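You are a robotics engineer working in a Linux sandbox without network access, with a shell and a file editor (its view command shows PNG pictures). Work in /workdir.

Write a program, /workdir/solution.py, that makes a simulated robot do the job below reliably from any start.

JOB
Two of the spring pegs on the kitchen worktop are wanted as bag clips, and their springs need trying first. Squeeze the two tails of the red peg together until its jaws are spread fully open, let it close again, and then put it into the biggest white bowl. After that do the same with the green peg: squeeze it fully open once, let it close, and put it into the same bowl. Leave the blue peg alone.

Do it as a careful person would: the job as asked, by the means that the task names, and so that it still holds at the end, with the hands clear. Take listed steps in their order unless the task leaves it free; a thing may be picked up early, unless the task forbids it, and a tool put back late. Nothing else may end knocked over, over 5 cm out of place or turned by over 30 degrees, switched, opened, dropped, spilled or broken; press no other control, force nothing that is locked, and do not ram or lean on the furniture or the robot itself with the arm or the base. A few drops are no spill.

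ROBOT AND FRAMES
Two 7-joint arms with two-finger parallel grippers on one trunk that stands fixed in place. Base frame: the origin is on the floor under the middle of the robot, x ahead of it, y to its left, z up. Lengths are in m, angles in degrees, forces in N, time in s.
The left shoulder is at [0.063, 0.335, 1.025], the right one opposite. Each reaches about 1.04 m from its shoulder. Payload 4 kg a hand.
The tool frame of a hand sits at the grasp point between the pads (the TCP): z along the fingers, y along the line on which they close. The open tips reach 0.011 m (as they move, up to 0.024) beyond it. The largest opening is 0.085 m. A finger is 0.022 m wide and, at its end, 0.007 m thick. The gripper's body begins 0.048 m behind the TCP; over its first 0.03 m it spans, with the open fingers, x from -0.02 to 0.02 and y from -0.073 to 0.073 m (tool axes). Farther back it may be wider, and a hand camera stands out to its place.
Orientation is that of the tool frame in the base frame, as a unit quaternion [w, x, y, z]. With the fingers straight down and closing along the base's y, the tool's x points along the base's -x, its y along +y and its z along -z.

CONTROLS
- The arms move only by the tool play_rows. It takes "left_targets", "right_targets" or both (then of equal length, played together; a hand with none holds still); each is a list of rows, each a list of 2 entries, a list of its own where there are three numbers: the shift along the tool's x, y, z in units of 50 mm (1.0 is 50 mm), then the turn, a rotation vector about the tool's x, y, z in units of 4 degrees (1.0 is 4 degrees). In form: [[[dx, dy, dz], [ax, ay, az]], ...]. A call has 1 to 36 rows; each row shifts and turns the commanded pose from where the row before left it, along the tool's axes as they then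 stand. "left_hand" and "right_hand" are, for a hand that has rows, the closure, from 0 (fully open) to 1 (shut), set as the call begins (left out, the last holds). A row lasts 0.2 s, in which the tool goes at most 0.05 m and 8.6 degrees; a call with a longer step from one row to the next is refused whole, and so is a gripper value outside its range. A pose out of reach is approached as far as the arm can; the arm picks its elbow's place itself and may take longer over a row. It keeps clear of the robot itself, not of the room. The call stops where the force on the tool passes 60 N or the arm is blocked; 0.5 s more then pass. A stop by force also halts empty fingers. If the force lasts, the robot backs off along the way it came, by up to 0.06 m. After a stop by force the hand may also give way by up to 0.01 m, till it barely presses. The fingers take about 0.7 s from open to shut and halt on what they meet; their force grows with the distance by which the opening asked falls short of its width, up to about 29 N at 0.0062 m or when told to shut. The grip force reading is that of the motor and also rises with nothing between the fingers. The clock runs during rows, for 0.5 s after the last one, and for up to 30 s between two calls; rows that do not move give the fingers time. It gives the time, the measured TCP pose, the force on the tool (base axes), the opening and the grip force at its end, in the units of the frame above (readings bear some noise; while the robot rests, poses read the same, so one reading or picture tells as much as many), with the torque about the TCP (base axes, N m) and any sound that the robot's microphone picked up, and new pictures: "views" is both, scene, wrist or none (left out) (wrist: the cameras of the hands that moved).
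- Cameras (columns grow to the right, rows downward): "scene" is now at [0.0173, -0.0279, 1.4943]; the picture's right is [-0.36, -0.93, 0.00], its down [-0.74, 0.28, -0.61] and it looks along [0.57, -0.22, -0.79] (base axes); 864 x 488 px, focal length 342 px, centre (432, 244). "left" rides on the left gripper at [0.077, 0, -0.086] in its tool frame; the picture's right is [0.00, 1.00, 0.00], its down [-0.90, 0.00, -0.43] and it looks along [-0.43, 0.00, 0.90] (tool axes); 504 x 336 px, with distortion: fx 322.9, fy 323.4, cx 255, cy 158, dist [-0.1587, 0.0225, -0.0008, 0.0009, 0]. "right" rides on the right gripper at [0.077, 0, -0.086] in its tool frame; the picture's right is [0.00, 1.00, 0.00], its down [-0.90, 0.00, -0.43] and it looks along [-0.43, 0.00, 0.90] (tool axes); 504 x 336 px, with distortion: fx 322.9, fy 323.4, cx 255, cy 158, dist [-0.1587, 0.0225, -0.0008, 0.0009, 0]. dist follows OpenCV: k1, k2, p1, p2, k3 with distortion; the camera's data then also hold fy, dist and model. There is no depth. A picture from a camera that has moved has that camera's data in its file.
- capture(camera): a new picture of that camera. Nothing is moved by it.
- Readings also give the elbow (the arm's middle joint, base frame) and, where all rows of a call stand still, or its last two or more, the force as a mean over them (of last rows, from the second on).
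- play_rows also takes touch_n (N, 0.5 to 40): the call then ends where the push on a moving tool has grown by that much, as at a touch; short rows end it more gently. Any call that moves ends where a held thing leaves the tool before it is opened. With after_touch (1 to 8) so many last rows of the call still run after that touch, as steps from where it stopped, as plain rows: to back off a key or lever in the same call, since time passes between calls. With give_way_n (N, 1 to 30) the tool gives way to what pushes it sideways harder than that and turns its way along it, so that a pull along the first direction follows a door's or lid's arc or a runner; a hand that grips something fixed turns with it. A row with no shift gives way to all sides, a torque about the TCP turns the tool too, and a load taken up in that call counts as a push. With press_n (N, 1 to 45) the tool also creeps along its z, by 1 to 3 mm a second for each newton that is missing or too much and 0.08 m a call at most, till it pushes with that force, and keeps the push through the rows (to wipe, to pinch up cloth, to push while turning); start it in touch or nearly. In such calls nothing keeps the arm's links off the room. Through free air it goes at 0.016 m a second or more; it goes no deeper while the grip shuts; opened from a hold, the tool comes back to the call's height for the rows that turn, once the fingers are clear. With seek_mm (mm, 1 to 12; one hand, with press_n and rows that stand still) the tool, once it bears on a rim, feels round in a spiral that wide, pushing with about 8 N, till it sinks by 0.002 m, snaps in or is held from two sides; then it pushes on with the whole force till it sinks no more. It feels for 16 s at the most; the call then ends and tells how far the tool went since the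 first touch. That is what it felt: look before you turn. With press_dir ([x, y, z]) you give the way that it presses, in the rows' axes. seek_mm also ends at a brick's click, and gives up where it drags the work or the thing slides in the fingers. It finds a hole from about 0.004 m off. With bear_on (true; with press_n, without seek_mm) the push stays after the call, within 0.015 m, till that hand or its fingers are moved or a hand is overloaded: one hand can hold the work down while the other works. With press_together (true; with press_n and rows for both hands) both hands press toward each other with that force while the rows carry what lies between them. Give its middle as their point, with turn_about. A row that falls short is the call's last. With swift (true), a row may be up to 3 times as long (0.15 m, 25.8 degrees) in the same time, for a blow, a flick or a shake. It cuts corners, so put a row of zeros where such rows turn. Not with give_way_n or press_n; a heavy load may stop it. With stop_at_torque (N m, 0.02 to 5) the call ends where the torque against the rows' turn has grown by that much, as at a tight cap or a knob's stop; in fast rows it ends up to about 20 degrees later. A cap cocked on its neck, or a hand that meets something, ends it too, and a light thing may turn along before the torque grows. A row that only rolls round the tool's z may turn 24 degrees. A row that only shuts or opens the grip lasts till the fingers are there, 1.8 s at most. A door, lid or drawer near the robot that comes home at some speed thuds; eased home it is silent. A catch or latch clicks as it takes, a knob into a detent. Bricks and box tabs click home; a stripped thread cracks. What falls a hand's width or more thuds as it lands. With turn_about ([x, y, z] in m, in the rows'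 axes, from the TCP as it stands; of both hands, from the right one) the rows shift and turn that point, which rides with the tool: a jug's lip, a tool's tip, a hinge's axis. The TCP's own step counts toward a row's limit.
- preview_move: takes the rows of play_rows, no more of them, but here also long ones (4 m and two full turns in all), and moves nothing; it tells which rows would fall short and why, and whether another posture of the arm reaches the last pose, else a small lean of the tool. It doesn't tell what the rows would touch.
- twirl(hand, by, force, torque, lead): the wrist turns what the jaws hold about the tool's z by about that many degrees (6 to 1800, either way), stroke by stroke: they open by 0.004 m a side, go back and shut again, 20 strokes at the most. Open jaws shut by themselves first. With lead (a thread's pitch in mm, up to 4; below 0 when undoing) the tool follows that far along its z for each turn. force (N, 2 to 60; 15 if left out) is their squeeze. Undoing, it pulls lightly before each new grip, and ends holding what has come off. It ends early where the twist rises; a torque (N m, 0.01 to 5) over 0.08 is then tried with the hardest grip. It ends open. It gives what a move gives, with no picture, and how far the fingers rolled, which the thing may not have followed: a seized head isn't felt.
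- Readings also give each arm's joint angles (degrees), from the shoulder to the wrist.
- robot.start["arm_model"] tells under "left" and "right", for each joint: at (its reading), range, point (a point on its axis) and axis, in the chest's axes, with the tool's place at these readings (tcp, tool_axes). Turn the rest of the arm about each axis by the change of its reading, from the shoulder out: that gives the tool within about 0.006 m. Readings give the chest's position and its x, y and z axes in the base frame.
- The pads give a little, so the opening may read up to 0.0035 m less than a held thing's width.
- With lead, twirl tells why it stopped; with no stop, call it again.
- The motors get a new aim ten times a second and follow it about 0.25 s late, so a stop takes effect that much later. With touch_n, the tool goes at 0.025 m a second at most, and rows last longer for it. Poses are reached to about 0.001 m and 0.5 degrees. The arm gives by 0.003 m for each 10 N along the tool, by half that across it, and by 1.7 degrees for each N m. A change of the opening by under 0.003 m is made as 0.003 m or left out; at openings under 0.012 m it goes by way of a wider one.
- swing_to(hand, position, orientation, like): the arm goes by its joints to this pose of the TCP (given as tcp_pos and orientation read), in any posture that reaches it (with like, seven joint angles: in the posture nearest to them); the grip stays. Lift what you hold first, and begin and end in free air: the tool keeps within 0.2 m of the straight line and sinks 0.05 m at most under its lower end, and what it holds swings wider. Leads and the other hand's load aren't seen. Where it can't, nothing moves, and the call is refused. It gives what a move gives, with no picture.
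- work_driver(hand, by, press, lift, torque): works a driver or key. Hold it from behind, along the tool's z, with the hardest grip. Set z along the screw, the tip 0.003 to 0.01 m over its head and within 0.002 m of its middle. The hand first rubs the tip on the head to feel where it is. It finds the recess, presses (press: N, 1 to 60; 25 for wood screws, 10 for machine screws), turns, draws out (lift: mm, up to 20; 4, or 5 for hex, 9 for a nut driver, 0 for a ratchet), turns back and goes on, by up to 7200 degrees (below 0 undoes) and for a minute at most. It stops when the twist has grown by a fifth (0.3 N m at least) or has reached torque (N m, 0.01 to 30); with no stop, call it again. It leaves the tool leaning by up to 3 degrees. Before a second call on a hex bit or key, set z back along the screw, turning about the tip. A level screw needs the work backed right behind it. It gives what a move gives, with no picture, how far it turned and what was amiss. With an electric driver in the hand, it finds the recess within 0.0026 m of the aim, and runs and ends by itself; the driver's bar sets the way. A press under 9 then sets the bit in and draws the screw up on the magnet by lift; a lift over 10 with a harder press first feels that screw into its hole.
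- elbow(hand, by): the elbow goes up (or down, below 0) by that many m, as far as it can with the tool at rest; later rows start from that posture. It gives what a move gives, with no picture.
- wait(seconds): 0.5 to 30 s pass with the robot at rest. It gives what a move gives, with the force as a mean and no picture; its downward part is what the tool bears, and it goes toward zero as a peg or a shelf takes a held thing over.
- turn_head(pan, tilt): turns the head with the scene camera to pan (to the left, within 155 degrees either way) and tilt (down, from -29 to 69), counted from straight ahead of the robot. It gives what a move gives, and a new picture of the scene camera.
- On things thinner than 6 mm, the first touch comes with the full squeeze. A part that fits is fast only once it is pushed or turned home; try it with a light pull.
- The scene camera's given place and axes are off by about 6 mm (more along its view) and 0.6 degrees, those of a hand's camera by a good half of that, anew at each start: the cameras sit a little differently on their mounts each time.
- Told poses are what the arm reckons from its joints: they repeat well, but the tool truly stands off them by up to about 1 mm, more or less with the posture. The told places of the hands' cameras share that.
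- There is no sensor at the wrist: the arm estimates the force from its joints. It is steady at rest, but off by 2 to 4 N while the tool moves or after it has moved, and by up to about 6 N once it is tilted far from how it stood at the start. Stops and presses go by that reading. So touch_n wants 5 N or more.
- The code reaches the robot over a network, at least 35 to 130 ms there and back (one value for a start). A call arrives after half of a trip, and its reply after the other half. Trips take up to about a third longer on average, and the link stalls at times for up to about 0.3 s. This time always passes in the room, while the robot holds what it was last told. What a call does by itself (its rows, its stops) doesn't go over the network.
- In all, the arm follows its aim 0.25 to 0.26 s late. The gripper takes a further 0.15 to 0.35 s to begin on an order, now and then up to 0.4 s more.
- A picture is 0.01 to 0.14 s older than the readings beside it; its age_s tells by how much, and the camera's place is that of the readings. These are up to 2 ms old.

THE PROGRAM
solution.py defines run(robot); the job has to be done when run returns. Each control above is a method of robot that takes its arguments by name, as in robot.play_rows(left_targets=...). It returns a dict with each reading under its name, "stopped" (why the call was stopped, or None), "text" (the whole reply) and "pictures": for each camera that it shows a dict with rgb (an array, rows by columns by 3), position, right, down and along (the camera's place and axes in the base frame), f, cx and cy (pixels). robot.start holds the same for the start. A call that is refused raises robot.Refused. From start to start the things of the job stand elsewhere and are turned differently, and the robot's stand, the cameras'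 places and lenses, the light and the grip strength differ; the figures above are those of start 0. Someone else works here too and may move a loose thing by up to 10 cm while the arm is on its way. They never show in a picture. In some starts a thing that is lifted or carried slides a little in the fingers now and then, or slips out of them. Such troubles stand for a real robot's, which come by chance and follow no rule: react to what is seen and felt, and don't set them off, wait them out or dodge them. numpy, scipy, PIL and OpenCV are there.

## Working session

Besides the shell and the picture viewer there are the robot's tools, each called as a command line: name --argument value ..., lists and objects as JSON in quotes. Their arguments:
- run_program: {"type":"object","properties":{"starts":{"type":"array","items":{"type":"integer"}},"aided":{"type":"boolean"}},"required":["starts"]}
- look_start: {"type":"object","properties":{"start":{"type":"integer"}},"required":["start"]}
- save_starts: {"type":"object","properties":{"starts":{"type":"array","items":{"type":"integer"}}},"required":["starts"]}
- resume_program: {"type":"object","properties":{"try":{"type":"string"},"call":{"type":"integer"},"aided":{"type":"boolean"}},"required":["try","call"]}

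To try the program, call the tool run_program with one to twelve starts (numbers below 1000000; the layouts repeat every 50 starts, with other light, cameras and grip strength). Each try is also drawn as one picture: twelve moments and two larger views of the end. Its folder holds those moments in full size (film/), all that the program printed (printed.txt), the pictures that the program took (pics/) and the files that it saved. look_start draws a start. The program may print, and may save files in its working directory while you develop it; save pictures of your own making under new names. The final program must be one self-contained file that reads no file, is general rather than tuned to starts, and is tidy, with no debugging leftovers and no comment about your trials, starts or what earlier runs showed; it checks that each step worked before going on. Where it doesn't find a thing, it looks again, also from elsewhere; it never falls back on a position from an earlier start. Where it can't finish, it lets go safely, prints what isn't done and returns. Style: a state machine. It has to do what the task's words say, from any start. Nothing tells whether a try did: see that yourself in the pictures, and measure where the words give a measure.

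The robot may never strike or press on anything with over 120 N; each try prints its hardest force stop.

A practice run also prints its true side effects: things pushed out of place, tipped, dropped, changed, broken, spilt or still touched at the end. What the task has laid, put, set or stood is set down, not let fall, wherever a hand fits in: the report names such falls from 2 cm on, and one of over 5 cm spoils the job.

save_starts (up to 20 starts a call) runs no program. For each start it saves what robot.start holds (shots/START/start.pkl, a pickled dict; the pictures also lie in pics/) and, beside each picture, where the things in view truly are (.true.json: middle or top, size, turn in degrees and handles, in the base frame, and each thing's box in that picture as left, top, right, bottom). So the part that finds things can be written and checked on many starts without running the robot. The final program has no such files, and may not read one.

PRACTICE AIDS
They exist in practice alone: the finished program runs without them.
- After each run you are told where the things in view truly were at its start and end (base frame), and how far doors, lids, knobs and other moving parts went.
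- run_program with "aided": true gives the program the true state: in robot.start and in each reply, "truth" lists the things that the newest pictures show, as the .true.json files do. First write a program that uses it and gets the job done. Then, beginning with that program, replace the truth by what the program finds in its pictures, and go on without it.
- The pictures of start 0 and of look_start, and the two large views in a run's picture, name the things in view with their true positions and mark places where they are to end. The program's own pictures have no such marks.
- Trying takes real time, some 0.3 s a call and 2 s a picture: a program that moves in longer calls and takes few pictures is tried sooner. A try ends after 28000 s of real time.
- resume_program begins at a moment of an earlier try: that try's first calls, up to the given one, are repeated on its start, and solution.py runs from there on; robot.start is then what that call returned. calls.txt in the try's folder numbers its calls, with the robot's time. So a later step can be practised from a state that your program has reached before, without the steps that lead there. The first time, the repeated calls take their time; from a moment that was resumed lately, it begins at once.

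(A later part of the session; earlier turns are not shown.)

```bash
cd /workdir && cat src/f_arm.py && wc -l src/*.py && cat build.sh
```

```text
# -------------------------------------------------------------------------------------- motion

# Poses of the left hand, well above everything that stands on the worktop.
PARK = (0.36, 0.44, 1.2, 10, 0, 0)
PARK_POSTURE = [-20, 0, 0, 80, 0, 90, 20]
LOOKOUTS = [(0.48, 0.36, 1.2, 52, -8, -8), (0.48, 0.22, 1.2, 36, -5, -10), (0.48, 0.08, 1.2, 54, -8, -10),
            (0.62, 0.10, 1.2, 33, -10, -20), (0.74, 0.02, 1.2, 46, -15, -20), (0.80, 0.17, 1.2, 50, -8, -10),
            (0.72, 0.30, 1.2, 38, -8, -10)]
LOOKOUT_SHIFTS = [(0, 0, 0, 0, 0, 0), (-0.04, 0.05, 0, -4, 4, 8), (-0.03, -0.05, 0, 0, -4, -10)]
REST = [[0, 0, 0], [0, 0, 0]]


class Trouble(Exception):
    """A step did not go as planned."""


def rows_along(poses):
    turns = attitude(poses)
    shifts = turns[:-1].inv().apply(np.diff(poses[:, :3], axis=0)) / 0.05
    twists = (turns[:-1].inv() * turns[1:]).as_rotvec(degrees=True) / 4
    return np.stack([shifts, twists], 1).tolist()


class Arm:
    def __init__(self, robot, hand):
        self.robot, self.hand, self.reply = robot, hand, robot.start
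        self.mount_error = None

    @property
    def pose(self):
        return measured_pose(self.reply, self.hand)

    @property
    def width(self):
        return self.reply[self.hand + "_width"]

    def holds(self, width):
        """Whether the fingers bear on something of about this width."""
        return abs(self.width - width) < 0.006 and self.reply[self.hand + "_grip_force"] > 3

    def own(self, pose):
        """This arm's counterpart of a pose of the left one."""
        side = SIDE[self.hand]
        return np.array(pose, float) * (1, side, 1, 1, side, side)

    def distance_to(self, pose):
        return np.linalg.norm(self.pose[:3] - pose[:3])

    def parked(self):
        return self.distance_to(self.own(PARK)) < 0.025

    def wound_up(self):
        """Whether a joint has come near its end, or the wrist has flipped over."""
        angles = self.reply[self.hand + "_joint angles"]
        return np.abs(angles).max() > 160 or angles[5] < 0

    def swing_to_park(self):
        x, y, z, w = attitude(self.own(PARK)).as_quat().tolist()
        self.reply = self.robot.swing_to(hand=self.hand, position=self.own(PARK)[:3].tolist(),
                                         orientation=[w, x, y, z], like=PARK_POSTURE)

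    def play(self, rows, opening=None, **options):
        """Play rows, in as many calls as it takes. Gives the reason if they were stopped."""
        if opening is not None:
            options[self.hand + "_hand"] = 1 - opening / FULL_OPENING
        for first in range(0, len(rows), 36):
            self.reply = self.robot.play_rows(**{self.hand + "_targets": rows[first:first + 36]}, **options)
            if self.reply["stopped"]:
                break
        return self.reply["stopped"]

    def can_follow(self, waypoints):
        rows = rows_along(stepped([self.pose, *waypoints], 0.05))
        if len(rows) > 36:
            rows = rows_along(stepped([self.pose, *waypoints], 0.15, 24))
        return self.hand + " hand would fall short" not in self.robot.preview_move(**{self.hand + "_targets": rows})

    def go(self, waypoints, step=0.025, **options):
        stopped = self.play(rows_along(stepped([self.pose, *waypoints], step)), **options)
        if stopped:
            raise Trouble(f"the {self.hand} arm was stopped: {stopped}")
        if self.distance_to(waypoints[-1]) > 0.02:
            raise Trouble(f"the {self.hand} arm fell short")

    def legs(self, waypoints, step):
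        """The steps of a way in two legs, so that the last three can start from a new reading."""
        poses = stepped([self.pose, *waypoints], step)[1:]
        return [poses[:-3], poses[-3:]] if len(poses) > 6 else [poses]

    def feel(self, goal, force):
        """Go slowly toward the goal, as far as a touch. Gives the distance that is left."""
        for leg in self.legs([goal], 0.004):
            if self.play(rows_along(stepped([self.pose, leg[-1]], 0.004)), touch_n=force):
                break
        return self.distance_to(goal)

    def grip(self, opening):
        """Drive the fingers to the opening; a peg that turns between them may interrupt that."""
        for _ in range(4):
            if not self.play([REST], opening):
                break

    def release(self, opening):
        """Open the fingers. If they are shut on nothing they stay so, and shove nothing that lies beside them."""
        if self.width > 0.003:
            self.grip(max(opening, self.width))

    def view(self):
        """A view from the hand's camera, taken at rest."""
        self.play([REST], views="wrist")
        return View(self.reply, self.hand, self.mount_error)

    def tour(self, shift):
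        """Views from the lookouts, starting and ending at the parking place."""
        replies = []
        for lookout in LOOKOUTS:
            self.go([self.own(np.add(lookout, shift))], step=0.04, opening=FULL_OPENING, views="wrist")
            replies.append(self.reply)
        self.go([self.own(PARK)], step=0.04)
        if self.mount_error is None:
            self.mount_error = mount_error([View(reply, self.hand) for reply in replies])
        return [View(reply, self.hand, self.mount_error) for reply in replies]
  112 src/a_base.py
  129 src/b_view.py
  124 src/c_pegs.py
  195 src/d_map.py
  295 src/e_plan.py
  124 src/f_arm.py
  392 src/g_job.py
 1371 total
#!/bin/sh
# ./build.sh debug|final
cd /workdir
if [ "$1" = final ]; then cat src/*.py | grep -v '^ *DEBUG(' > solution.py; else cat src/*.py dev/debug.py > solution.py; fi
python3 -m py_compile solution.py && wc -l solution.py
```

```bash
cd /workdir && cat src/g_job.py
```

```text
# ------------------------------------------------------------------------------------- the job

ORDER = ("red", "green")
ROOMY, TIGHTEST = 0.007, -0.006     # clearances round the hand
SQUEEZED_WIDTH = 0.005, 0.0115      # the fingers' opening with both tails together
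SAFE_TAIL_WIDTH = 0.0082            # under this, they hold only the tails' very ends
BOWL_HOVER = 0.11
MOST_STEPS, MOST_SETBACKS = 120, 7


class Job:
    """The state machine. Each state does one step, checks it and returns the next state."""

    def __init__(self, robot):
        self.robot = robot
        self.arms = {hand: Arm(robot, hand) for hand in SIDE}
        self.room = None
        self.view = None            # the last close look
        self.squeezed, self.delivered = set(), set()
        self.laid = {}              # how the pegs were laid in the bowl
        self.move = None            # the way down to the peg in hand or about to be taken
        self.next_step = None       # the state that this move is for
        self.holding = False
        self.failed = []            # moves that did not work
        self.just_surveyed = False
        self.setbacks = 0           # surveys since the last step that brought the job on

    @property
    def colour(self):
        """The peg whose turn it is."""
        return next((colour for colour in ORDER if colour not in self.delivered), None)

    @property
    def arm(self):
        return self.arms[self.move.hand]

    def run(self):
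        state = self.get_ready
        for _ in range(MOST_STEPS):
            try:
                DEBUG(self, state.__name__)
                state = state()
            except (Trouble, self.robot.Refused) as trouble:
                print("Trouble:", trouble)
                state = self.survey if state == self.recover else self.recover
            if state is None:
                break
        self.wind_up()

    # States

    def get_ready(self):
        for arm in self.arms.values():
            arm.swing_to_park()
        return self.survey

    def survey(self):
        """Map the worktop, each time from other places, until the peg and the bowl are found."""
        if self.setbacks > MOST_SETBACKS:
            return None
        shift = LOOKOUT_SHIFTS[self.setbacks % len(LOOKOUT_SHIFTS)]
        self.setbacks += 1
        self.park()
        views = [view for arm in self.arms.values() for view in arm.tour(shift)]
        room = Room(views)
        DEBUG(self, "room", room, views)
        if not room.complete:
            return self.survey
        self.room, self.just_surveyed = room, True
        for colour in self.squeezed:
            if sum(room.in_bowl(view, colour) for view in views) >= 2:
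                self.delivered.add(colour)
                room.pegs[colour] = None
            elif room.pegs[colour]:
                self.delivered.discard(colour)
        return self.choose

    def choose(self):
        """Plan the peg's next step where it lies or, if there is no room for that, its move to a free place."""
        if self.colour is None:
            return None
        peg = self.room.pegs[self.colour]
        if peg is None:
            return self.survey
        obstacles = self.room.obstacles(self.colour)
        to_squeeze = self.colour not in self.squeezed
        if not to_squeeze:
            options = self.offer(self.bowl_moves(obstacles, peg), self.put_in_bowl)
        elif peg.on_back:
            options = self.offer(both_hands(obstacles, peg, ROLLING_GRIPS), self.roll_over)
        else:
            options = self.offer(self.squeeze_moves(obstacles, peg), self.squeeze)
        roomy = [(move, step) for move, step in options if move.clearance >= ROOMY]
        if not roomy:
            options += self.offer(both_hands(obstacles, peg, FETCH_GRIPS), self.put_aside, handicap=0.002)
            by_tails = both_hands(obstacles, peg, TAIL_GRIPS)
            if peg.on_back:
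                options += self.offer(by_tails, self.put_aside, handicap=0.006)
            elif to_squeeze:
                options += self.offer(by_tails, self.squeeze, handicap=0.006)
            else:
                options += self.offer(by_tails, self.put_aside, handicap=0.025)
        if not options:
            self.failed.clear()
            raise Trouble(f"no way to get at the {self.colour} peg")
        self.move, self.next_step = max(roomy or options, key=lambda option: option[0].worth)
        DEBUG(self, "move", self.move, self.next_step.__name__)
        return self.approach

    def approach(self):
        """Go to just short of the peg and look at it closely."""
        self.park(but=self.arm)
        self.travel(self.arm, self.move.hover(), self.move.grip.opening)
        if not self.look():
            if self.just_surveyed:
                self.failed.append(self.move)
            return self.survey
        peg = self.room.pegs[self.colour]
        if peg.shift_from(self.move.peg) > 0.006:
            return self.choose
        self.move.peg = peg
        return self.reach_down

    def reach_down(self):
        """Lower the open fingers round the peg, with a look before they can touch it and one before they close."""
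        self.just_surveyed = False
        for goal in (self.move.hover(0.025), self.move.pose()):
            left = self.arm.feel(goal, force=8)
            DEBUG(self, "down", left, self.arm.reply["stopped"])
            if left > 0.003:
                self.reject("the fingers met something on the way down")
            if not self.peg_looks_in_place():
                self.reject(f"the {self.colour} peg is not where it was")
        return self.squeeze if self.next_step == self.squeeze else self.pick_up

    def squeeze(self):
        """Squeeze the tails together; their width and, where they show, the jaws tell that it is fully open."""
        self.arm.grip(0.0)
        if not (SQUEEZED_WIDTH[0] < self.arm.width < SQUEEZED_WIDTH[1] and self.jaws_look_open()):
            self.reject(f"the {self.colour} peg did not open fully")
        self.squeezed.add(self.colour)
        self.setbacks = 0
        if self.arm.width > SAFE_TAIL_WIDTH and (self.move.grip.askew or self.boxed_in()):
            self.next_step = self.put_aside
            return self.lift
        return self.let_close

    def let_close(self):
        self.arm.grip(self.move.grip.opening)
        self.arm.go([self.move.hover()], step=0.01)
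        return self.check_closed

    def check_closed(self):
        """The peg is found again only if it has the shape of a shut one."""
        return self.choose if self.look() else self.survey

    def pick_up(self):
        grip = self.move.grip
        self.arm.grip(max(grip.width - 0.012, 0.0))
        DEBUG(self, "gripped", self.arm.width, self.arm.reply[self.arm.hand + "_grip_force"])
        if not self.arm.holds(grip.width) or self.arm.width < SAFE_TAIL_WIDTH:
            self.reject(f"the fingers did not get hold of the {self.colour} peg")
        return self.lift

    def lift(self):
        self.holding = True
        self.room.pegs[self.colour] = None
        DEBUG(self, "lifted", (self.move.lifted(self.room.obstacles()) - self.move.hover()).round(3).tolist())
        self.arm.go([self.move.lifted(self.room.obstacles())], step=0.01)
        self.check_hold()
        return self.next_step

    def put_in_bowl(self):
        grip, bowl = self.move.grip, self.room.bowl
        grips = [replace(grip, pitch=grip.pitch + tilt, roll=0, margin=0.008) for tilt in range(-15, 16, 5)]
        moves = set_downs(self.room.obstacles(), self.move.hand, grips, bowl.centre, BOWL_FLOOR_HEIGHT)
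        if not moves:
            return self.put_aside
        move = max(moves, key=lambda m: m.worth - 2e-4 * abs(m.grip.pitch - grip.pitch) - 0.002 * self.covers(m.peg))
        DEBUG(self, "move", move, "down")
        self.carry(move.hover(BOWL_HOVER))
        if not self.look(strict=False):
            raise Trouble("the bowl is not where it was")
        if self.room.bowl is not bowl or not self.lay_down(move, BOWL_HOVER):
            return self.put_in_bowl
        self.laid[self.colour] = move.peg
        return self.check_bowl

    def check_bowl(self):
        """See that this peg lies in the bowl, and the one before it too."""
        if not (self.look(strict=False) and self.room.in_bowl(self.view, self.colour)):
            return self.survey
        self.delivered.add(self.colour)
        self.setbacks = 0
        return self.choose if all(self.room.in_bowl(self.view, colour) for colour in self.delivered) else self.survey

    def put_aside(self, tilts=(0, -15, 15)):
        """Lay the peg on a free place where its next step is easy, tilted by the first angle that will do."""
        grip = self.move.grip
        grip = replace(grip, twist=grip.twist - grip.askew * (not grip.lengthwise), roll=0, margin=0.008)
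        places = (free_place(self.room, self.move.hand, replace(grip, pitch=grip.pitch + tilt), self.move.peg.pivot)
                  for tilt in tilts)
        move = next(filter(None, places), None)
        if move is None:
            self.reject(f"no free place for the {self.colour} peg")
        DEBUG(self, "move", move, "aside")
        self.carry(move.hover(LOW_HOVER))
        agrees = self.look()
        if clearance(self.room.obstacles(), move.hand, move.pose()[None], move.grip.opening)[0] < 0.003:
            return self.next_step
        if not self.lay_down(move, HOVER):
            raise Trouble("something is in the way on the free place")
        self.room.pegs[self.colour] = replace(move.peg, on_back=self.move.peg.on_back and 0 in tilts)
        return self.choose if self.look() and agrees else self.survey

    def roll_over(self):
        """Lay a peg that is held by its ends down again, rolled so far that it settles on its side."""
        return self.put_aside(tilts=(60, 45))

    def recover(self):
        """Lay back a peg that is still in the hand, draw the hand away and look at everything anew."""
        if self.room is None:
            return self.get_ready
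        if self.move:
            self.let_go()
        return self.survey

    def wind_up(self):
        for step in (self.let_go, self.park) if self.move else ():
            try:
                step()
            except (Trouble, self.robot.Refused) as trouble:
                print("Trouble:", trouble)
        for colour in ORDER:
            if colour not in self.squeezed:
                print(f"Not done: the {colour} peg has not been squeezed open.")
            if colour not in self.delivered:
                print(f"Not done: the {colour} peg is not in the bowl.")

    # Choosing

    def offer(self, moves, step, handicap=0.0):
        """Pair with a step those of the moves that fit in and have not failed before."""
        return [(replace(move, worth=move.worth - handicap), step) for move in moves
                if move.clearance > TIGHTEST and not any(move.resembles(other) for other in self.failed)]

    def reject(self, why):
        self.failed.append(self.move)
        raise Trouble(why)

    def squeeze_moves(self, obstacles, peg):
        """Ways to squeeze the peg; those that leave its jaws in the camera's view count for more."""
        return [replace(move, worth=move.worth - 0.004 * (move.grip.twist == 0))
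                for move in both_hands(obstacles, peg, SQUEEZE_GRIPS)]

    def covers(self, peg):
        """Whether a peg laid like this would lie along the other one in the bowl, and hide it."""
        return any(abs(heading(peg.yaw - other.yaw)[1]) < 0.6 for other in self.laid.values())

    def boxed_in(self):
        """Whether the peg, if let go here, could be taken again by its tails only."""
        moves = both_hands(self.room.obstacles(self.colour), self.move.peg, FETCH_GRIPS)
        return all(move.clearance < ROOMY for move in moves)

    def bowl_moves(self, obstacles, peg):
        """Ways to take the peg by its jaws from which it can be laid nearly level in the bowl."""
        moves = []
        grips = [g for g in BOWL_GRIPS if g.roll == 0 and g.margin == 0.006]
        for hand in SIDE:
            downs = {}
            for down in reversed(set_downs(obstacles, hand, grips, self.room.bowl.centre, BOWL_FLOOR_HEIGHT)):
                downs[down.grip.twist, down.grip.pitch] = down.worth
            for move in moves_to(obstacles, hand, peg, BOWL_GRIPS):
                worths = [downs[key] - 2e-4 * abs(tilt) for tilt in range(-10, 11, 5)
                          if (key := (move.grip.twist, move.grip.pitch + tilt)) in downs]
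                if worths:
                    moves.append(replace(move, worth=move.worth + max(worths) - 0.02))
        return moves

    # Looking

    def look(self, strict=True):
        """Bring the map up to date from the hand's camera. False if it takes a new survey."""
        room, view = self.room, self.arm.view()
        DEBUG(self, "keep")
        self.view, agrees = view, True
        if view.lookup(view.unhidden, room.bowl.ring()).mean() > 0.3:
            bowl = fit_rim([view], "white", room.bowl, free=2)
            if bowl.fit < 0.5:
                bowl = find_rim([view], "white", bowl.radius, bowl.height, room.bowl.radii() < 0.13)
            agrees = bowl.fit > 0.5
            if agrees and np.linalg.norm(bowl.centre - room.bowl.centre) > 0.007:
                room.bowl = bowl
        in_sight = room.in_sight(view)
        for colour, peg in room.pegs.items():
            if peg:
                seen = refind_peg(view, colour, peg, in_sight)
                room.pegs[colour] = seen or peg
                agrees &= bool(seen) or colour != self.colour
        surprises = room.surprises(view, in_sight)
        DEBUG(self, "look", view, agrees, surprises, in_sight)
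        if strict and surprises.sum() > 25:
            room.heights = np.maximum(room.heights, surprises * LOW_THINGS)
            return agrees and self.just_surveyed
        return agrees

    def close_up(self):
        view = self.arm.view()
        return PegPatch(view, self.colour, self.move.peg.pivot, self.room.in_sight(view))

    def peg_looks_in_place(self):
        """False if the picture shows the place that the fingers are going for, and the peg is not there."""
        patch = self.close_up()
        peg = fit_peg(patch, self.move.peg)
        DEBUG(self, "patch", "between", peg, patch)
        hidden = patch.compare(self.move.peg)[1] < 0.3
        return hidden or (peg.fit > 0.4 and peg.shift_from(self.move.peg) < 0.008)

    def jaws_look_open(self):
        """False if the picture shows the jaws of the peg between the fingers, and they are not spread."""
        patch = self.close_up()
        peg = fit_peg(patch, replace(self.move.peg, spread=0.7 * FULL_SPREAD), free=4)
        DEBUG(self, "patch", "spread", peg, patch)
        hidden = patch.compare(peg)[1] < 0.7 or self.move.grip.askew != 0
        return hidden or peg.spread > 0.6 * FULL_SPREAD

    # Moving

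    def travel(self, arm, goal, opening=None, load=np.zeros((0, 4))):
        """Move the hand to the goal round the obstacles; its opening is set on the way, if one is given."""
        widest = round(max(arm.width, opening or 0), 3)
        route = find_route(self.room.obstacles(), arm.hand, arm.pose, goal, widest, load)
        if route is None or not arm.can_follow(route):
            self.failed += [self.move] if self.move else []
            raise Trouble(f"no way there for the {arm.hand} hand")
        DEBUG(self, "route", route)
        for leg in arm.legs(route, 0.025):
            arm.go(leg, step=0.03, opening=opening)

    def park(self, but=None):
        for arm in self.arms.values():
            if arm is not but and not arm.parked():
                self.withdraw(arm)
            if arm is not but and arm.wound_up():
                arm.swing_to_park()

    def withdraw(self, arm):
        """Take the hand to its parking place; if the joints can't follow that way, by a swing from free air."""
        try:
            self.travel(arm, arm.own(PARK))
        except Trouble:
            free_air = np.r_[min(arm.pose[0], 0.55), arm.pose[1], PARK[2], arm.pose[3:]]
            if arm.distance_to(free_air) > 0.05:
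                self.travel(arm, leant_to_reach(arm.hand, free_air))
            arm.swing_to_park()

    def check_hold(self):
        if not self.arm.holds(self.move.grip.width):
            raise Trouble(f"the {self.colour} peg is no longer in the hand")

    def carry(self, goal):
        self.travel(self.arm, goal, load=self.move.load())
        self.check_hold()

    def lay_down(self, move, hover):
        """Lower the peg to a touch and let go. False if the touch came far too soon: then it stays in the hand."""
        left = self.arm.feel(move.pose(), force=6)
        DEBUG(self, "down", left, self.arm.reply["stopped"], self.arm.width)
        slipped = not self.arm.holds(move.grip.width)
        if slipped:
            print(f"Trouble: the {self.colour} peg slipped out of the fingers on the way down")
        if slipped or left < 0.028:
            self.arm.release(move.grip.opening)
            self.holding = False
        self.arm.go([move.hover(hover)], step=0.01)
        return not self.holding

    def let_go(self):
        arm, grip = self.arm, self.move.grip
        if self.holding and arm.holds(grip.width):
            self.travel(arm, self.move.hover())
            arm.feel(self.move.pose(), force=6)
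        self.holding = False
        if arm.pose[2] < WORKTOP_Z + 0.07:
            arm.release(grip.opening)
            arm.go([backed_off(arm.hand, arm.pose, self.move.slant, HOVER)], step=0.01)


def run(robot):
    Job(robot).run()
```

```bash
cd /workdir && grep -n -i "swing" runs/040_start157/calls.txt | cut -c1-260; grep -n "Trouble" runs/040_start157/printed.txt | cut -c1-200; sed -n '/swing/,$p' runs/040_start157/calls.txt | wc -l
```

```text
1:1 9.7 s swing_to
2:2 16.5 s swing_to
43:43 107.6 s swing_to
1:Trouble: it found no way there; nothing moved
2:Trouble: it found no way there; nothing moved
3:Trouble: it found no way there; nothing moved
4:Trouble: it found no way there; nothing moved
5:Trouble: it found no way there; nothing moved
6:Trouble: the red peg is not where it was
208
```

```bash
cd /workdir && cat src/a_base.py src/b_view.py src/c_pegs.py
```

```text
"""Try the springs of the red and the green peg, then put both into the biggest white bowl.

The hand cameras survey the worktop. The pegs and the bowl are fitted with shape models, and
everything else becomes a height map by carving away the space through which bare worktop is
seen. Grasps and paths are chosen against that map. A state machine (class Job) does the steps
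and checks each of them before it goes on.

A pose is an array (x, y, z, lean_x, lean_y, spin): the place of the TCP, the lean of the
fingers from straight down toward the base's x and y, and the heading of the tool's x (degrees).
"""
import functools
import itertools
from dataclasses import dataclass, replace

import cv2
import numpy as np
from scipy import ndimage, optimize
from scipy.spatial.transform import Rotation

WORKTOP_Z = 0.91
UP = np.array([0.0, 0.0, 1.0])
SIDE = {"left": 1, "right": -1}

# A peg is two levers, each a flat piece with this outline. Its x runs from the pivot toward the
# tails. It lies on its side, with the pivot upright, unless a fall has rolled it onto its back.
LEVER = np.array([(-0.0275, 0.0042), (0.0345, 0.0110), (0.0345, 0.0087), (0.002, 0.0), (-0.0275, 0.0)])
PEG_HEIGHT = 0.011
PEG_MIDDLE = 0.0035
FULL_SPREAD = 24.0

# Round things: the colour, radius and height of the top to look for, and the discs (radius,
# height) that the thing fills. White vessels are measured, starting from the sizes listed.
STEAMER = ("grey", 0.112, 0.165), ((0.113, 0.175), (0.08, 0.2), (0.025, 0.22))
BOTTLE = ("yellow", 0.017, 0.169), ((0.029, 0.13), (0.02, 0.175))
VESSEL_SIZES = (0.085, 0.07), (0.042, 0.033), (0.042, 0.085), (0.06, 0.055)
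BOWL_FLOOR_RADIUS, BOWL_FLOOR_HEIGHT = 0.03, 0.007
LOW_THINGS, TALL_THINGS = 0.035, 0.42

# The gripper.
FULL_OPENING = 0.085
PAD_HALF_WIDTH = 0.011
PAD_THICKNESS = 0.007
WRIST_BEHIND_TCP = 0.3095

# The left arm; the right one is its mirror image.
SHOULDER = np.array([0.06, 0.332, 1.025])
UPPER_ARM, FOREARM, WRIST_REACH = 0.4208, 0.3143, 0.726


# ---------------------------------------------------------------------------------- geometry

def heading(degrees):
    return np.array([np.cos(np.radians(degrees)), np.sin(np.radians(degrees)), 0.0])


def wrap(degrees):
    return (degrees + 180.0) % 360.0 - 180.0


def lean_rotation(lean):
    lean = np.radians(lean)
    return Rotation.from_rotvec(np.stack([lean[..., 1], -lean[..., 0], 0 * lean[..., 0]], -1))


def attitude(pose):
    """The tool's rotation at a pose, or at each of an array of poses."""
    pose = np.asarray(pose, float)
    turns = np.stack([np.full_like(pose[..., 5], 180.0), pose[..., 5]], -1)
    return lean_rotation(pose[..., 3:5]) * Rotation.from_euler("xz", turns, degrees=True)


def to_pose(position, rotation):
    fingers = rotation.apply([0, 0, 1])
    angle = np.degrees(np.arccos(np.clip(-fingers[..., 2:], -1, 1)))
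    lean = angle * fingers[..., :2] / (np.linalg.norm(fingers[..., :2], axis=-1, keepdims=True) + 1e-12)
    x_axis = lean_rotation(lean).inv().apply(rotation.apply([1, 0, 0]))
    spin = np.degrees(np.arctan2(x_axis[..., 1:2], x_axis[..., :1]))
    return np.concatenate([position, lean, spin], -1)


def measured_pose(reply, hand):
    w, x, y, z = reply[hand + "_orientation"]
    return to_pose(np.array(reply[hand + "_tcp_pos"], float), Rotation.from_quat([x, y, z, w]))


def tip_reach(opening):
    """How far the fingertips stand beyond the TCP; they swing forward as they close."""
    return np.sqrt(0.0575 ** 2 - (opening / 2 - 0.0057) ** 2) - 0.033


@functools.cache
def hand_balls(opening):
    """The hand and wrist as balls (x, y, z, radius) in the tool's frame."""
    tip, half = tip_reach(opening), opening / 2
    balls = []
    for side in (-1, 1):
        for x in (-0.0075, 0.0, 0.0075):
            balls += [(x, side * (half + 0.0035), tip - back, 0.004) for back in (0.0035, 0.012, 0.022, 0.032)]
            balls += [(0.8 * x, side * (half + 0.0095), tip - back, 0.005) for back in (0.011, 0.021, 0.031)]
        for x in (-0.008, 0.008):
            balls += [(x, side * (half + 0.010), tip - 0.045, 0.012), (x, side * (half / 2 + 0.015), -0.045, 0.012)]
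        for part in np.linspace(0, 1, 4):
            balls.append((0, side * ((half + 0.022) * (1 - part) + 0.054 * part),
                          (tip - 0.048) * (1 - part) - 0.066 * part, 0.013))
        balls.append((0, side * 0.022, -0.075, 0.024))
    balls += [(0, 0, z, 0.040) for z in (-0.115, -0.14, -0.17, -0.20, -0.23)]
    balls += [(0, 0, -0.27, 0.055), (0, 0, -WRIST_BEHIND_TCP, 0.062)]
    balls += [(0.078, 0, -0.097, 0.022), (0.05, 0, -0.11, 0.012)]
    balls += [(0.056, y, -0.149, 0.022) for y in (-0.03, 0.0, 0.03)]
    balls += [(-0.046, y, z, 0.013) for y in (-0.008, 0.008) for z in (-0.091, -0.110)]
    return np.array(balls)


# ------------------------------------------------------------------------------------ vision

def sample(image, pixels, outside=0.0):
    """Bilinear values of an image at an array of (column, row)."""
    where = np.moveaxis(pixels[..., ::-1], -1, 0)
    return ndimage.map_coordinates(image, where, order=1, cval=outside)


def disc(radius):
    return cv2.getStructuringElement(cv2.MORPH_ELLIPSE, (2 * radius + 1,) * 2)


def ramp(values, low, high):
    return np.clip((values - low) / (high - low), 0, 1)


class View:
    """A picture with its geometry, and with its colours sorted out against the worktop's wood."""

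    def __init__(self, reply, camera, mount_error=(0, 0, 0)):
        picture = reply["pictures"][camera]
        self.camera = camera
        self.rgb = np.asarray(picture["rgb"])
        self.shape = self.rgb.shape[:2]
        self.position = np.array(picture["position"], float)
        self.axes = np.array([picture["right"], picture["down"], picture["along"]], float)
        self.focal = np.array([picture["f"], picture.get("fy", picture["f"])])
        self.centre = np.array([picture["cx"], picture["cy"]]) - 0.5
        self.distortion = np.array(picture.get("dist", np.zeros(5)), float)
        self.unhidden = np.ones(self.shape, np.uint8)
        if camera in SIDE:
            pose = measured_pose(reply, camera)
            self.tcp, self.tool, self.opening = pose[:3], attitude(pose), reply[camera + "_width"]
            self.position += self.tool.apply(mount_error)
            self._hide_fingers()
        self._sort_colours()

    def _hide_fingers(self):
        half, tip = self.opening / 2, tip_reach(self.opening)
        for side in (-1, 1):
            for box in (((-0.012, 0.012), (half - 0.001, half + 0.008), (tip + 0.001, tip - 0.04)),
                        ((-0.012, 0.012), (half, half + 0.015), (tip - 0.005, tip - 0.04)),
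                        ((-0.02, 0.02), (half - 0.002, half + 0.036), (tip - 0.034, tip - 0.06)),
                        ((-0.015, 0.015), (half + 0.02, 0.075), (tip - 0.046, -0.07))):
                corners = np.array(list(itertools.product(*box))) * (1, side, 1)
                outline = cv2.convexHull(np.int32(self.project(self.from_tool(corners))))
                cv2.fillConvexPoly(self.unhidden, outline, 0)

    def _sort_colours(self):
        log = np.log(cv2.GaussianBlur(self.rgb.astype(np.float32), (0, 0), 0.8) + 8)
        light = log.mean(2)
        warmth = log[..., 0] - log[..., 2]
        tint = (log[..., 0] + log[..., 2]) / 2 - log[..., 1]
        brown = (warmth > 0.38) & (warmth < 1.1) & (abs(tint + 0.05) < 0.12) & (light > 3.9) & (self.unhidden > 0)
        wood = [np.median(a[brown]) for a in (light, warmth, tint)] if brown.mean() > 0.02 else (4.8, 0.58, -0.05)
        light, warmth, tint = light - wood[0], warmth - wood[1], tint - wood[2]
        shade_free = warmth + 0.25 * np.maximum(light, -0.2)
        bare = (shade_free > -0.15) & (shade_free < 0.3) & (abs(tint) < 0.06) & (light > -1.3)
        bare = cv2.morphologyEx(np.uint8(bare), cv2.MORPH_CLOSE, disc(1)) & self.unhidden
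        self.wood = cv2.morphologyEx(bare, cv2.MORPH_OPEN, disc(6))
        steps = [ndimage.gaussian_filter(warmth, 1.0, order=order) for order in ((0, 1), (1, 0))]
        self.outlines = np.uint8(np.hypot(*steps) > 0.06)
        redness, blueness = warmth / 2 + tint, tint - warmth / 2
        pink = ramp(tint, 0.09, 0.2) * (warmth > -0.45) * (light > -0.15)
        pale_green = ramp(-tint, 0.04, 0.13) * (warmth < -0.25) * (light > -0.15) * (blueness < 0.2)
        self.colour = {"red": np.maximum(ramp(redness, 0.2, 0.7) * (tint > 0.1), pink),
                       "green": np.maximum(ramp(-redness, 0.3, 0.8) * (tint < -0.1) * (blueness < 0.15), pale_green),
                       "blue": ramp(blueness, 0.42, 0.8) * (tint > -0.2),
                       "yellow": ramp(-blueness, 0.25, 0.55) * (abs(redness - 0.15) < 0.35) * (light > -0.6),
                       "white": ramp(-warmth, 0.17, 0.33) * (light > -0.35) * (abs(tint) < 0.15) * (warmth > -0.95),
                       "grey": ramp(-warmth, 0.2, 0.4) * (abs(tint) < 0.15) * (warmth > -0.95)}

    def project(self, points):
        """Pixels of base-frame points; points far out of view land outside the picture."""
        local = (points - self.position) @ self.axes.T
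        depth = np.maximum(local[..., 2], 1e-3)
        x, y = np.clip(local[..., 0] / depth, -1.3, 1.3), np.clip(local[..., 1] / depth, -1.0, 1.0)
        k1, k2, p1, p2, k3 = self.distortion
        r2 = x * x + y * y
        scale = 1 + r2 * (k1 + r2 * (k2 + r2 * k3))
        bent = np.stack([x * scale + 2 * p1 * x * y + p2 * (r2 + 2 * x * x),
                         y * scale + 2 * p2 * x * y + p1 * (r2 + 2 * y * y)], -1)
        return bent * self.focal + self.centre

    def on_level(self, pixels, z):
        """Where the rays through these pixels meet the level z."""
        flat = ((np.asarray(pixels, float) - self.centre) / self.focal).reshape(-1, 1, 2)
        flat = cv2.undistortPointsIter(flat, np.eye(3), self.distortion, None, None,
                                       (cv2.TERM_CRITERIA_COUNT, 15, 0))[:, 0]
        rays = np.c_[flat, np.ones(len(flat))] @ self.axes
        points = self.position + rays * ((z - self.position[2]) / np.minimum(rays[:, 2:], -0.05))
        return points.reshape(np.shape(pixels)[:-1] + (3,))

    def lookup(self, image, points):
        """The image's values where these points show; 0 for those outside the picture."""
        column, row = np.moveaxis(np.rint(self.project(points)).astype(int), -1, 0)
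        inside = (column >= 0) & (column < self.shape[1]) & (row >= 0) & (row < self.shape[0])
        return image[row * inside, column * inside] * inside

    def from_tool(self, points):
        return self.tcp + self.tool.apply(points)


def mount_error(views):
    """The shift of a hand camera on its mount (tool axes), from the outline of the open pads."""
    view = views[0]
    light = np.mean([np.log(v.rgb.mean(2) + 20.0) for v in views], 0)
    half, tip = view.opening / 2, tip_reach(view.opening) - 0.001
    far, near, steps = -0.0106, 0.0086, np.linspace(0.1, 0.9, 14)[:, None]
    edges = []
    for side in (-1, 1):
        corners = np.array([(far, half, tip - 0.03), (far, half, tip), (near, half, tip),
                            (near, half + 0.006, tip)]) * (1, side, 1)
        for a, b in zip(corners, corners[1:]):
            edges.append(view.from_tool((a + steps * (b - a))[::side]))
    edges = np.array(edges)

    def contrast(shift, blur):
        pixels = view.project(edges - view.tool.apply(shift)[..., None, None, :])
        along = pixels[..., -1:, :] - pixels[..., :1, :]
        outward = along[..., ::-1] * (-1, 1) / np.linalg.norm(along, axis=-1, keepdims=True)
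        return (sample(light, pixels + blur * outward) - sample(light, pixels - blur * outward)).mean((-1, -2))

    best = np.zeros(3)
    for span, blur in ((0.012, 3.0), (0.003, 1.5), (0.001, 1.0)):
        shifts = best + np.array(list(itertools.product(np.linspace(-span, span, 13), repeat=3)))
        best = shifts[np.argmax(-contrast(shifts, blur))]
    return best


@dataclass
class Peg:
    """A peg: its pivot, the heading of its tails, its jaws' angle and how well it fits the pictures."""
    pivot: np.ndarray
    yaw: float
    on_back: bool = False
    spread: float = 0.0
    fit: float = 1.0

    def place(self, points):
        """Base-frame places of points (x, y, height) given in the peg's frame."""
        cos, sin, _ = heading(self.yaw)
        return points @ np.array([[cos, sin, 0], [-sin, cos, 0], [0, 0, 1]]) + (*self.pivot, WORKTOP_Z)

    def levers(self):
        """The corners of its two levers."""
        cos, sin, _ = heading(self.spread / 2)
        x, y = np.tile(LEVER @ [[cos, -sin], [sin, cos]], (2, 1)).T
        x, y, z = np.array([x, x]), np.array([y, -y]), np.repeat([[0.002, PEG_HEIGHT]] * 2, len(LEVER), 1)
        if self.on_back:
            y, z = z - 0.0065, y + np.interp(x, *LEVER[:2].T)
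        return self.place(np.stack([x, y, z], -1))

    def shift_from(self, other):
        """The farthest that any part of it lies from where the other has it."""
        return np.linalg.norm(self.levers() - other.levers(), axis=-1).max()


class PegPatch:
    """A view's colour round one place, laid flat on the level of a peg's top."""
    CELL, SIZE, Z = 0.0005, 200, WORKTOP_Z + PEG_HEIGHT

    def __init__(self, view, colour, centre, in_sight=None):
        self.camera, self.origin = view.position, np.asarray(centre[:2]) - self.CELL * self.SIZE / 2
        steps = np.arange(self.SIZE) * self.CELL
        x, y = np.meshgrid(self.origin[0] + steps, self.origin[1] + steps)
        points = np.stack([x, y, np.full_like(x, self.Z)], -1)
        pixels = np.float32(view.project(points))
        self.valid = np.float32(cv2.remap(view.unhidden, pixels, None, cv2.INTER_NEAREST))
        if in_sight is not None:
            self.valid *= in_sight[cell_of(points)]
        self.seen = cv2.remap(np.float32(view.colour[colour]), pixels, None, cv2.INTER_LINEAR) * self.valid

    def draw(self, peg):
        """The peg's silhouette in this patch."""
        rays = peg.levers() - self.camera
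        flat = self.camera[:2] + rays[..., :2] * (self.Z - self.camera[2]) / rays[..., 2:]
        image = np.zeros((self.SIZE, self.SIZE), np.uint8)
        for corners in np.int32((flat - self.origin) / self.CELL * 16):
            cv2.fillConvexPoly(image, cv2.convexHull(corners), 255, cv2.LINE_8, 4)
        return cv2.GaussianBlur(np.float32(image) / 255, (0, 0), 1.5)

    def compare(self, peg):
        """How alike the picture and the drawn peg are (0 to 1), and what part of the peg is in view."""
        whole = self.draw(peg)
        drawn, nearby = whole * self.valid, self.seen * (cv2.blur(whole, (25, 25)) > 1e-3)
        alike = (drawn * nearby).sum() / np.sqrt((drawn ** 2).sum() * (nearby ** 2).sum() + 1.0)
        return float(alike), float(drawn.sum() / (whole.sum() + 1.0))


def fit_peg(patch, guess, free=3):
    """Fit a peg's place and heading (free=3), or the spread of its jaws too (free=4)."""
    def moved(change):
        change = np.r_[change, np.zeros(4 - free)]
        return replace(guess, pivot=guess.pivot + change[:2] / 1000, yaw=wrap(guess.yaw + change[2]),
                       spread=guess.spread + change[3])

    best = optimize.minimize(
        lambda p: -patch.compare(moved(p))[0], np.zeros(free), method="Nelder-Mead",
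        options={"initial_simplex": np.r_[np.zeros((1, free)), np.diag([2.0, 2.0, 4.0, 6.0][:free])],
                 "xatol": 0.15, "fatol": 2e-3})
    return replace(moved(best.x), fit=-best.fun)


def pegs_in(view, colour):
    """Pegs of this colour that show whole in one view, the best first."""
    mask = cv2.morphologyEx(np.uint8(view.colour[colour] > 0.4) & view.unhidden, cv2.MORPH_CLOSE, disc(3))
    count, labels, stats, _ = cv2.connectedComponentsWithStats(mask)
    found = []
    for label in range(1, count):
        if not 25 < stats[label, cv2.CC_STAT_AREA] < 12000:
            continue
        points = view.on_level(np.argwhere(labels == label)[:, ::-1], WORKTOP_Z + 0.008)[:, :2]
        middle = points.mean(0)
        axes = np.linalg.svd(points - middle, full_matrices=False)[2]
        length, width = np.ptp((points - middle) @ axes.T, axis=0)
        if not (0.048 < length < 0.085 and width < 0.036):
            continue
        patch = PegPatch(view, colour, middle)
        yaw = np.degrees(np.arctan2(axes[0, 1], axes[0, 0]))
        guesses = [Peg(middle, yaw + turn, on_back) for turn in (0, 180) for on_back in (False, True)]
        peg = max((fit_peg(patch, guess) for guess in guesses), key=lambda p: p.fit)
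        if peg.fit > 0.75 and patch.compare(peg)[1] > 0.8:
            found.append(peg)
    return sorted(found, key=lambda p: -p.fit)


def find_peg(views, colour):
    """The peg of this colour that the views agree on best, or None."""
    found = [peg for view in views for peg in pegs_in(view, colour)]
    best, most = None, 1.2
    while found:
        first = max(found, key=lambda p: p.fit)
        alike = [p for p in found if p.shift_from(first) < 0.01]
        found = [p for p in found if p.shift_from(first) >= 0.01]
        peg = replace(first, pivot=np.median([p.pivot for p in alike], 0),
                      yaw=first.yaw + np.median([wrap(p.yaw - first.yaw) for p in alike]))
        scores = np.array([PegPatch(view, colour, peg.pivot).compare(peg)[0] for view in views])
        support = ramp(scores, 0.55, 1.0).sum()
        if support > most:
            best, most = replace(peg, fit=support), support
    return best


def refind_peg(view, colour, peg, in_sight):
    """The peg as a closer view shows it: as it was if it is hidden, None if it is gone."""
    patch = PegPatch(view, colour, peg.pivot, in_sight)
    if patch.compare(peg)[1] < 0.5:
        return peg
    peg = fit_peg(patch, peg)
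    better = [p for p in pegs_in(view, colour) if p.fit > max(peg.fit + 0.02, 0.85)] if peg.fit < 0.92 else []
    return better[0] if better else peg if peg.fit > 0.8 else None
```

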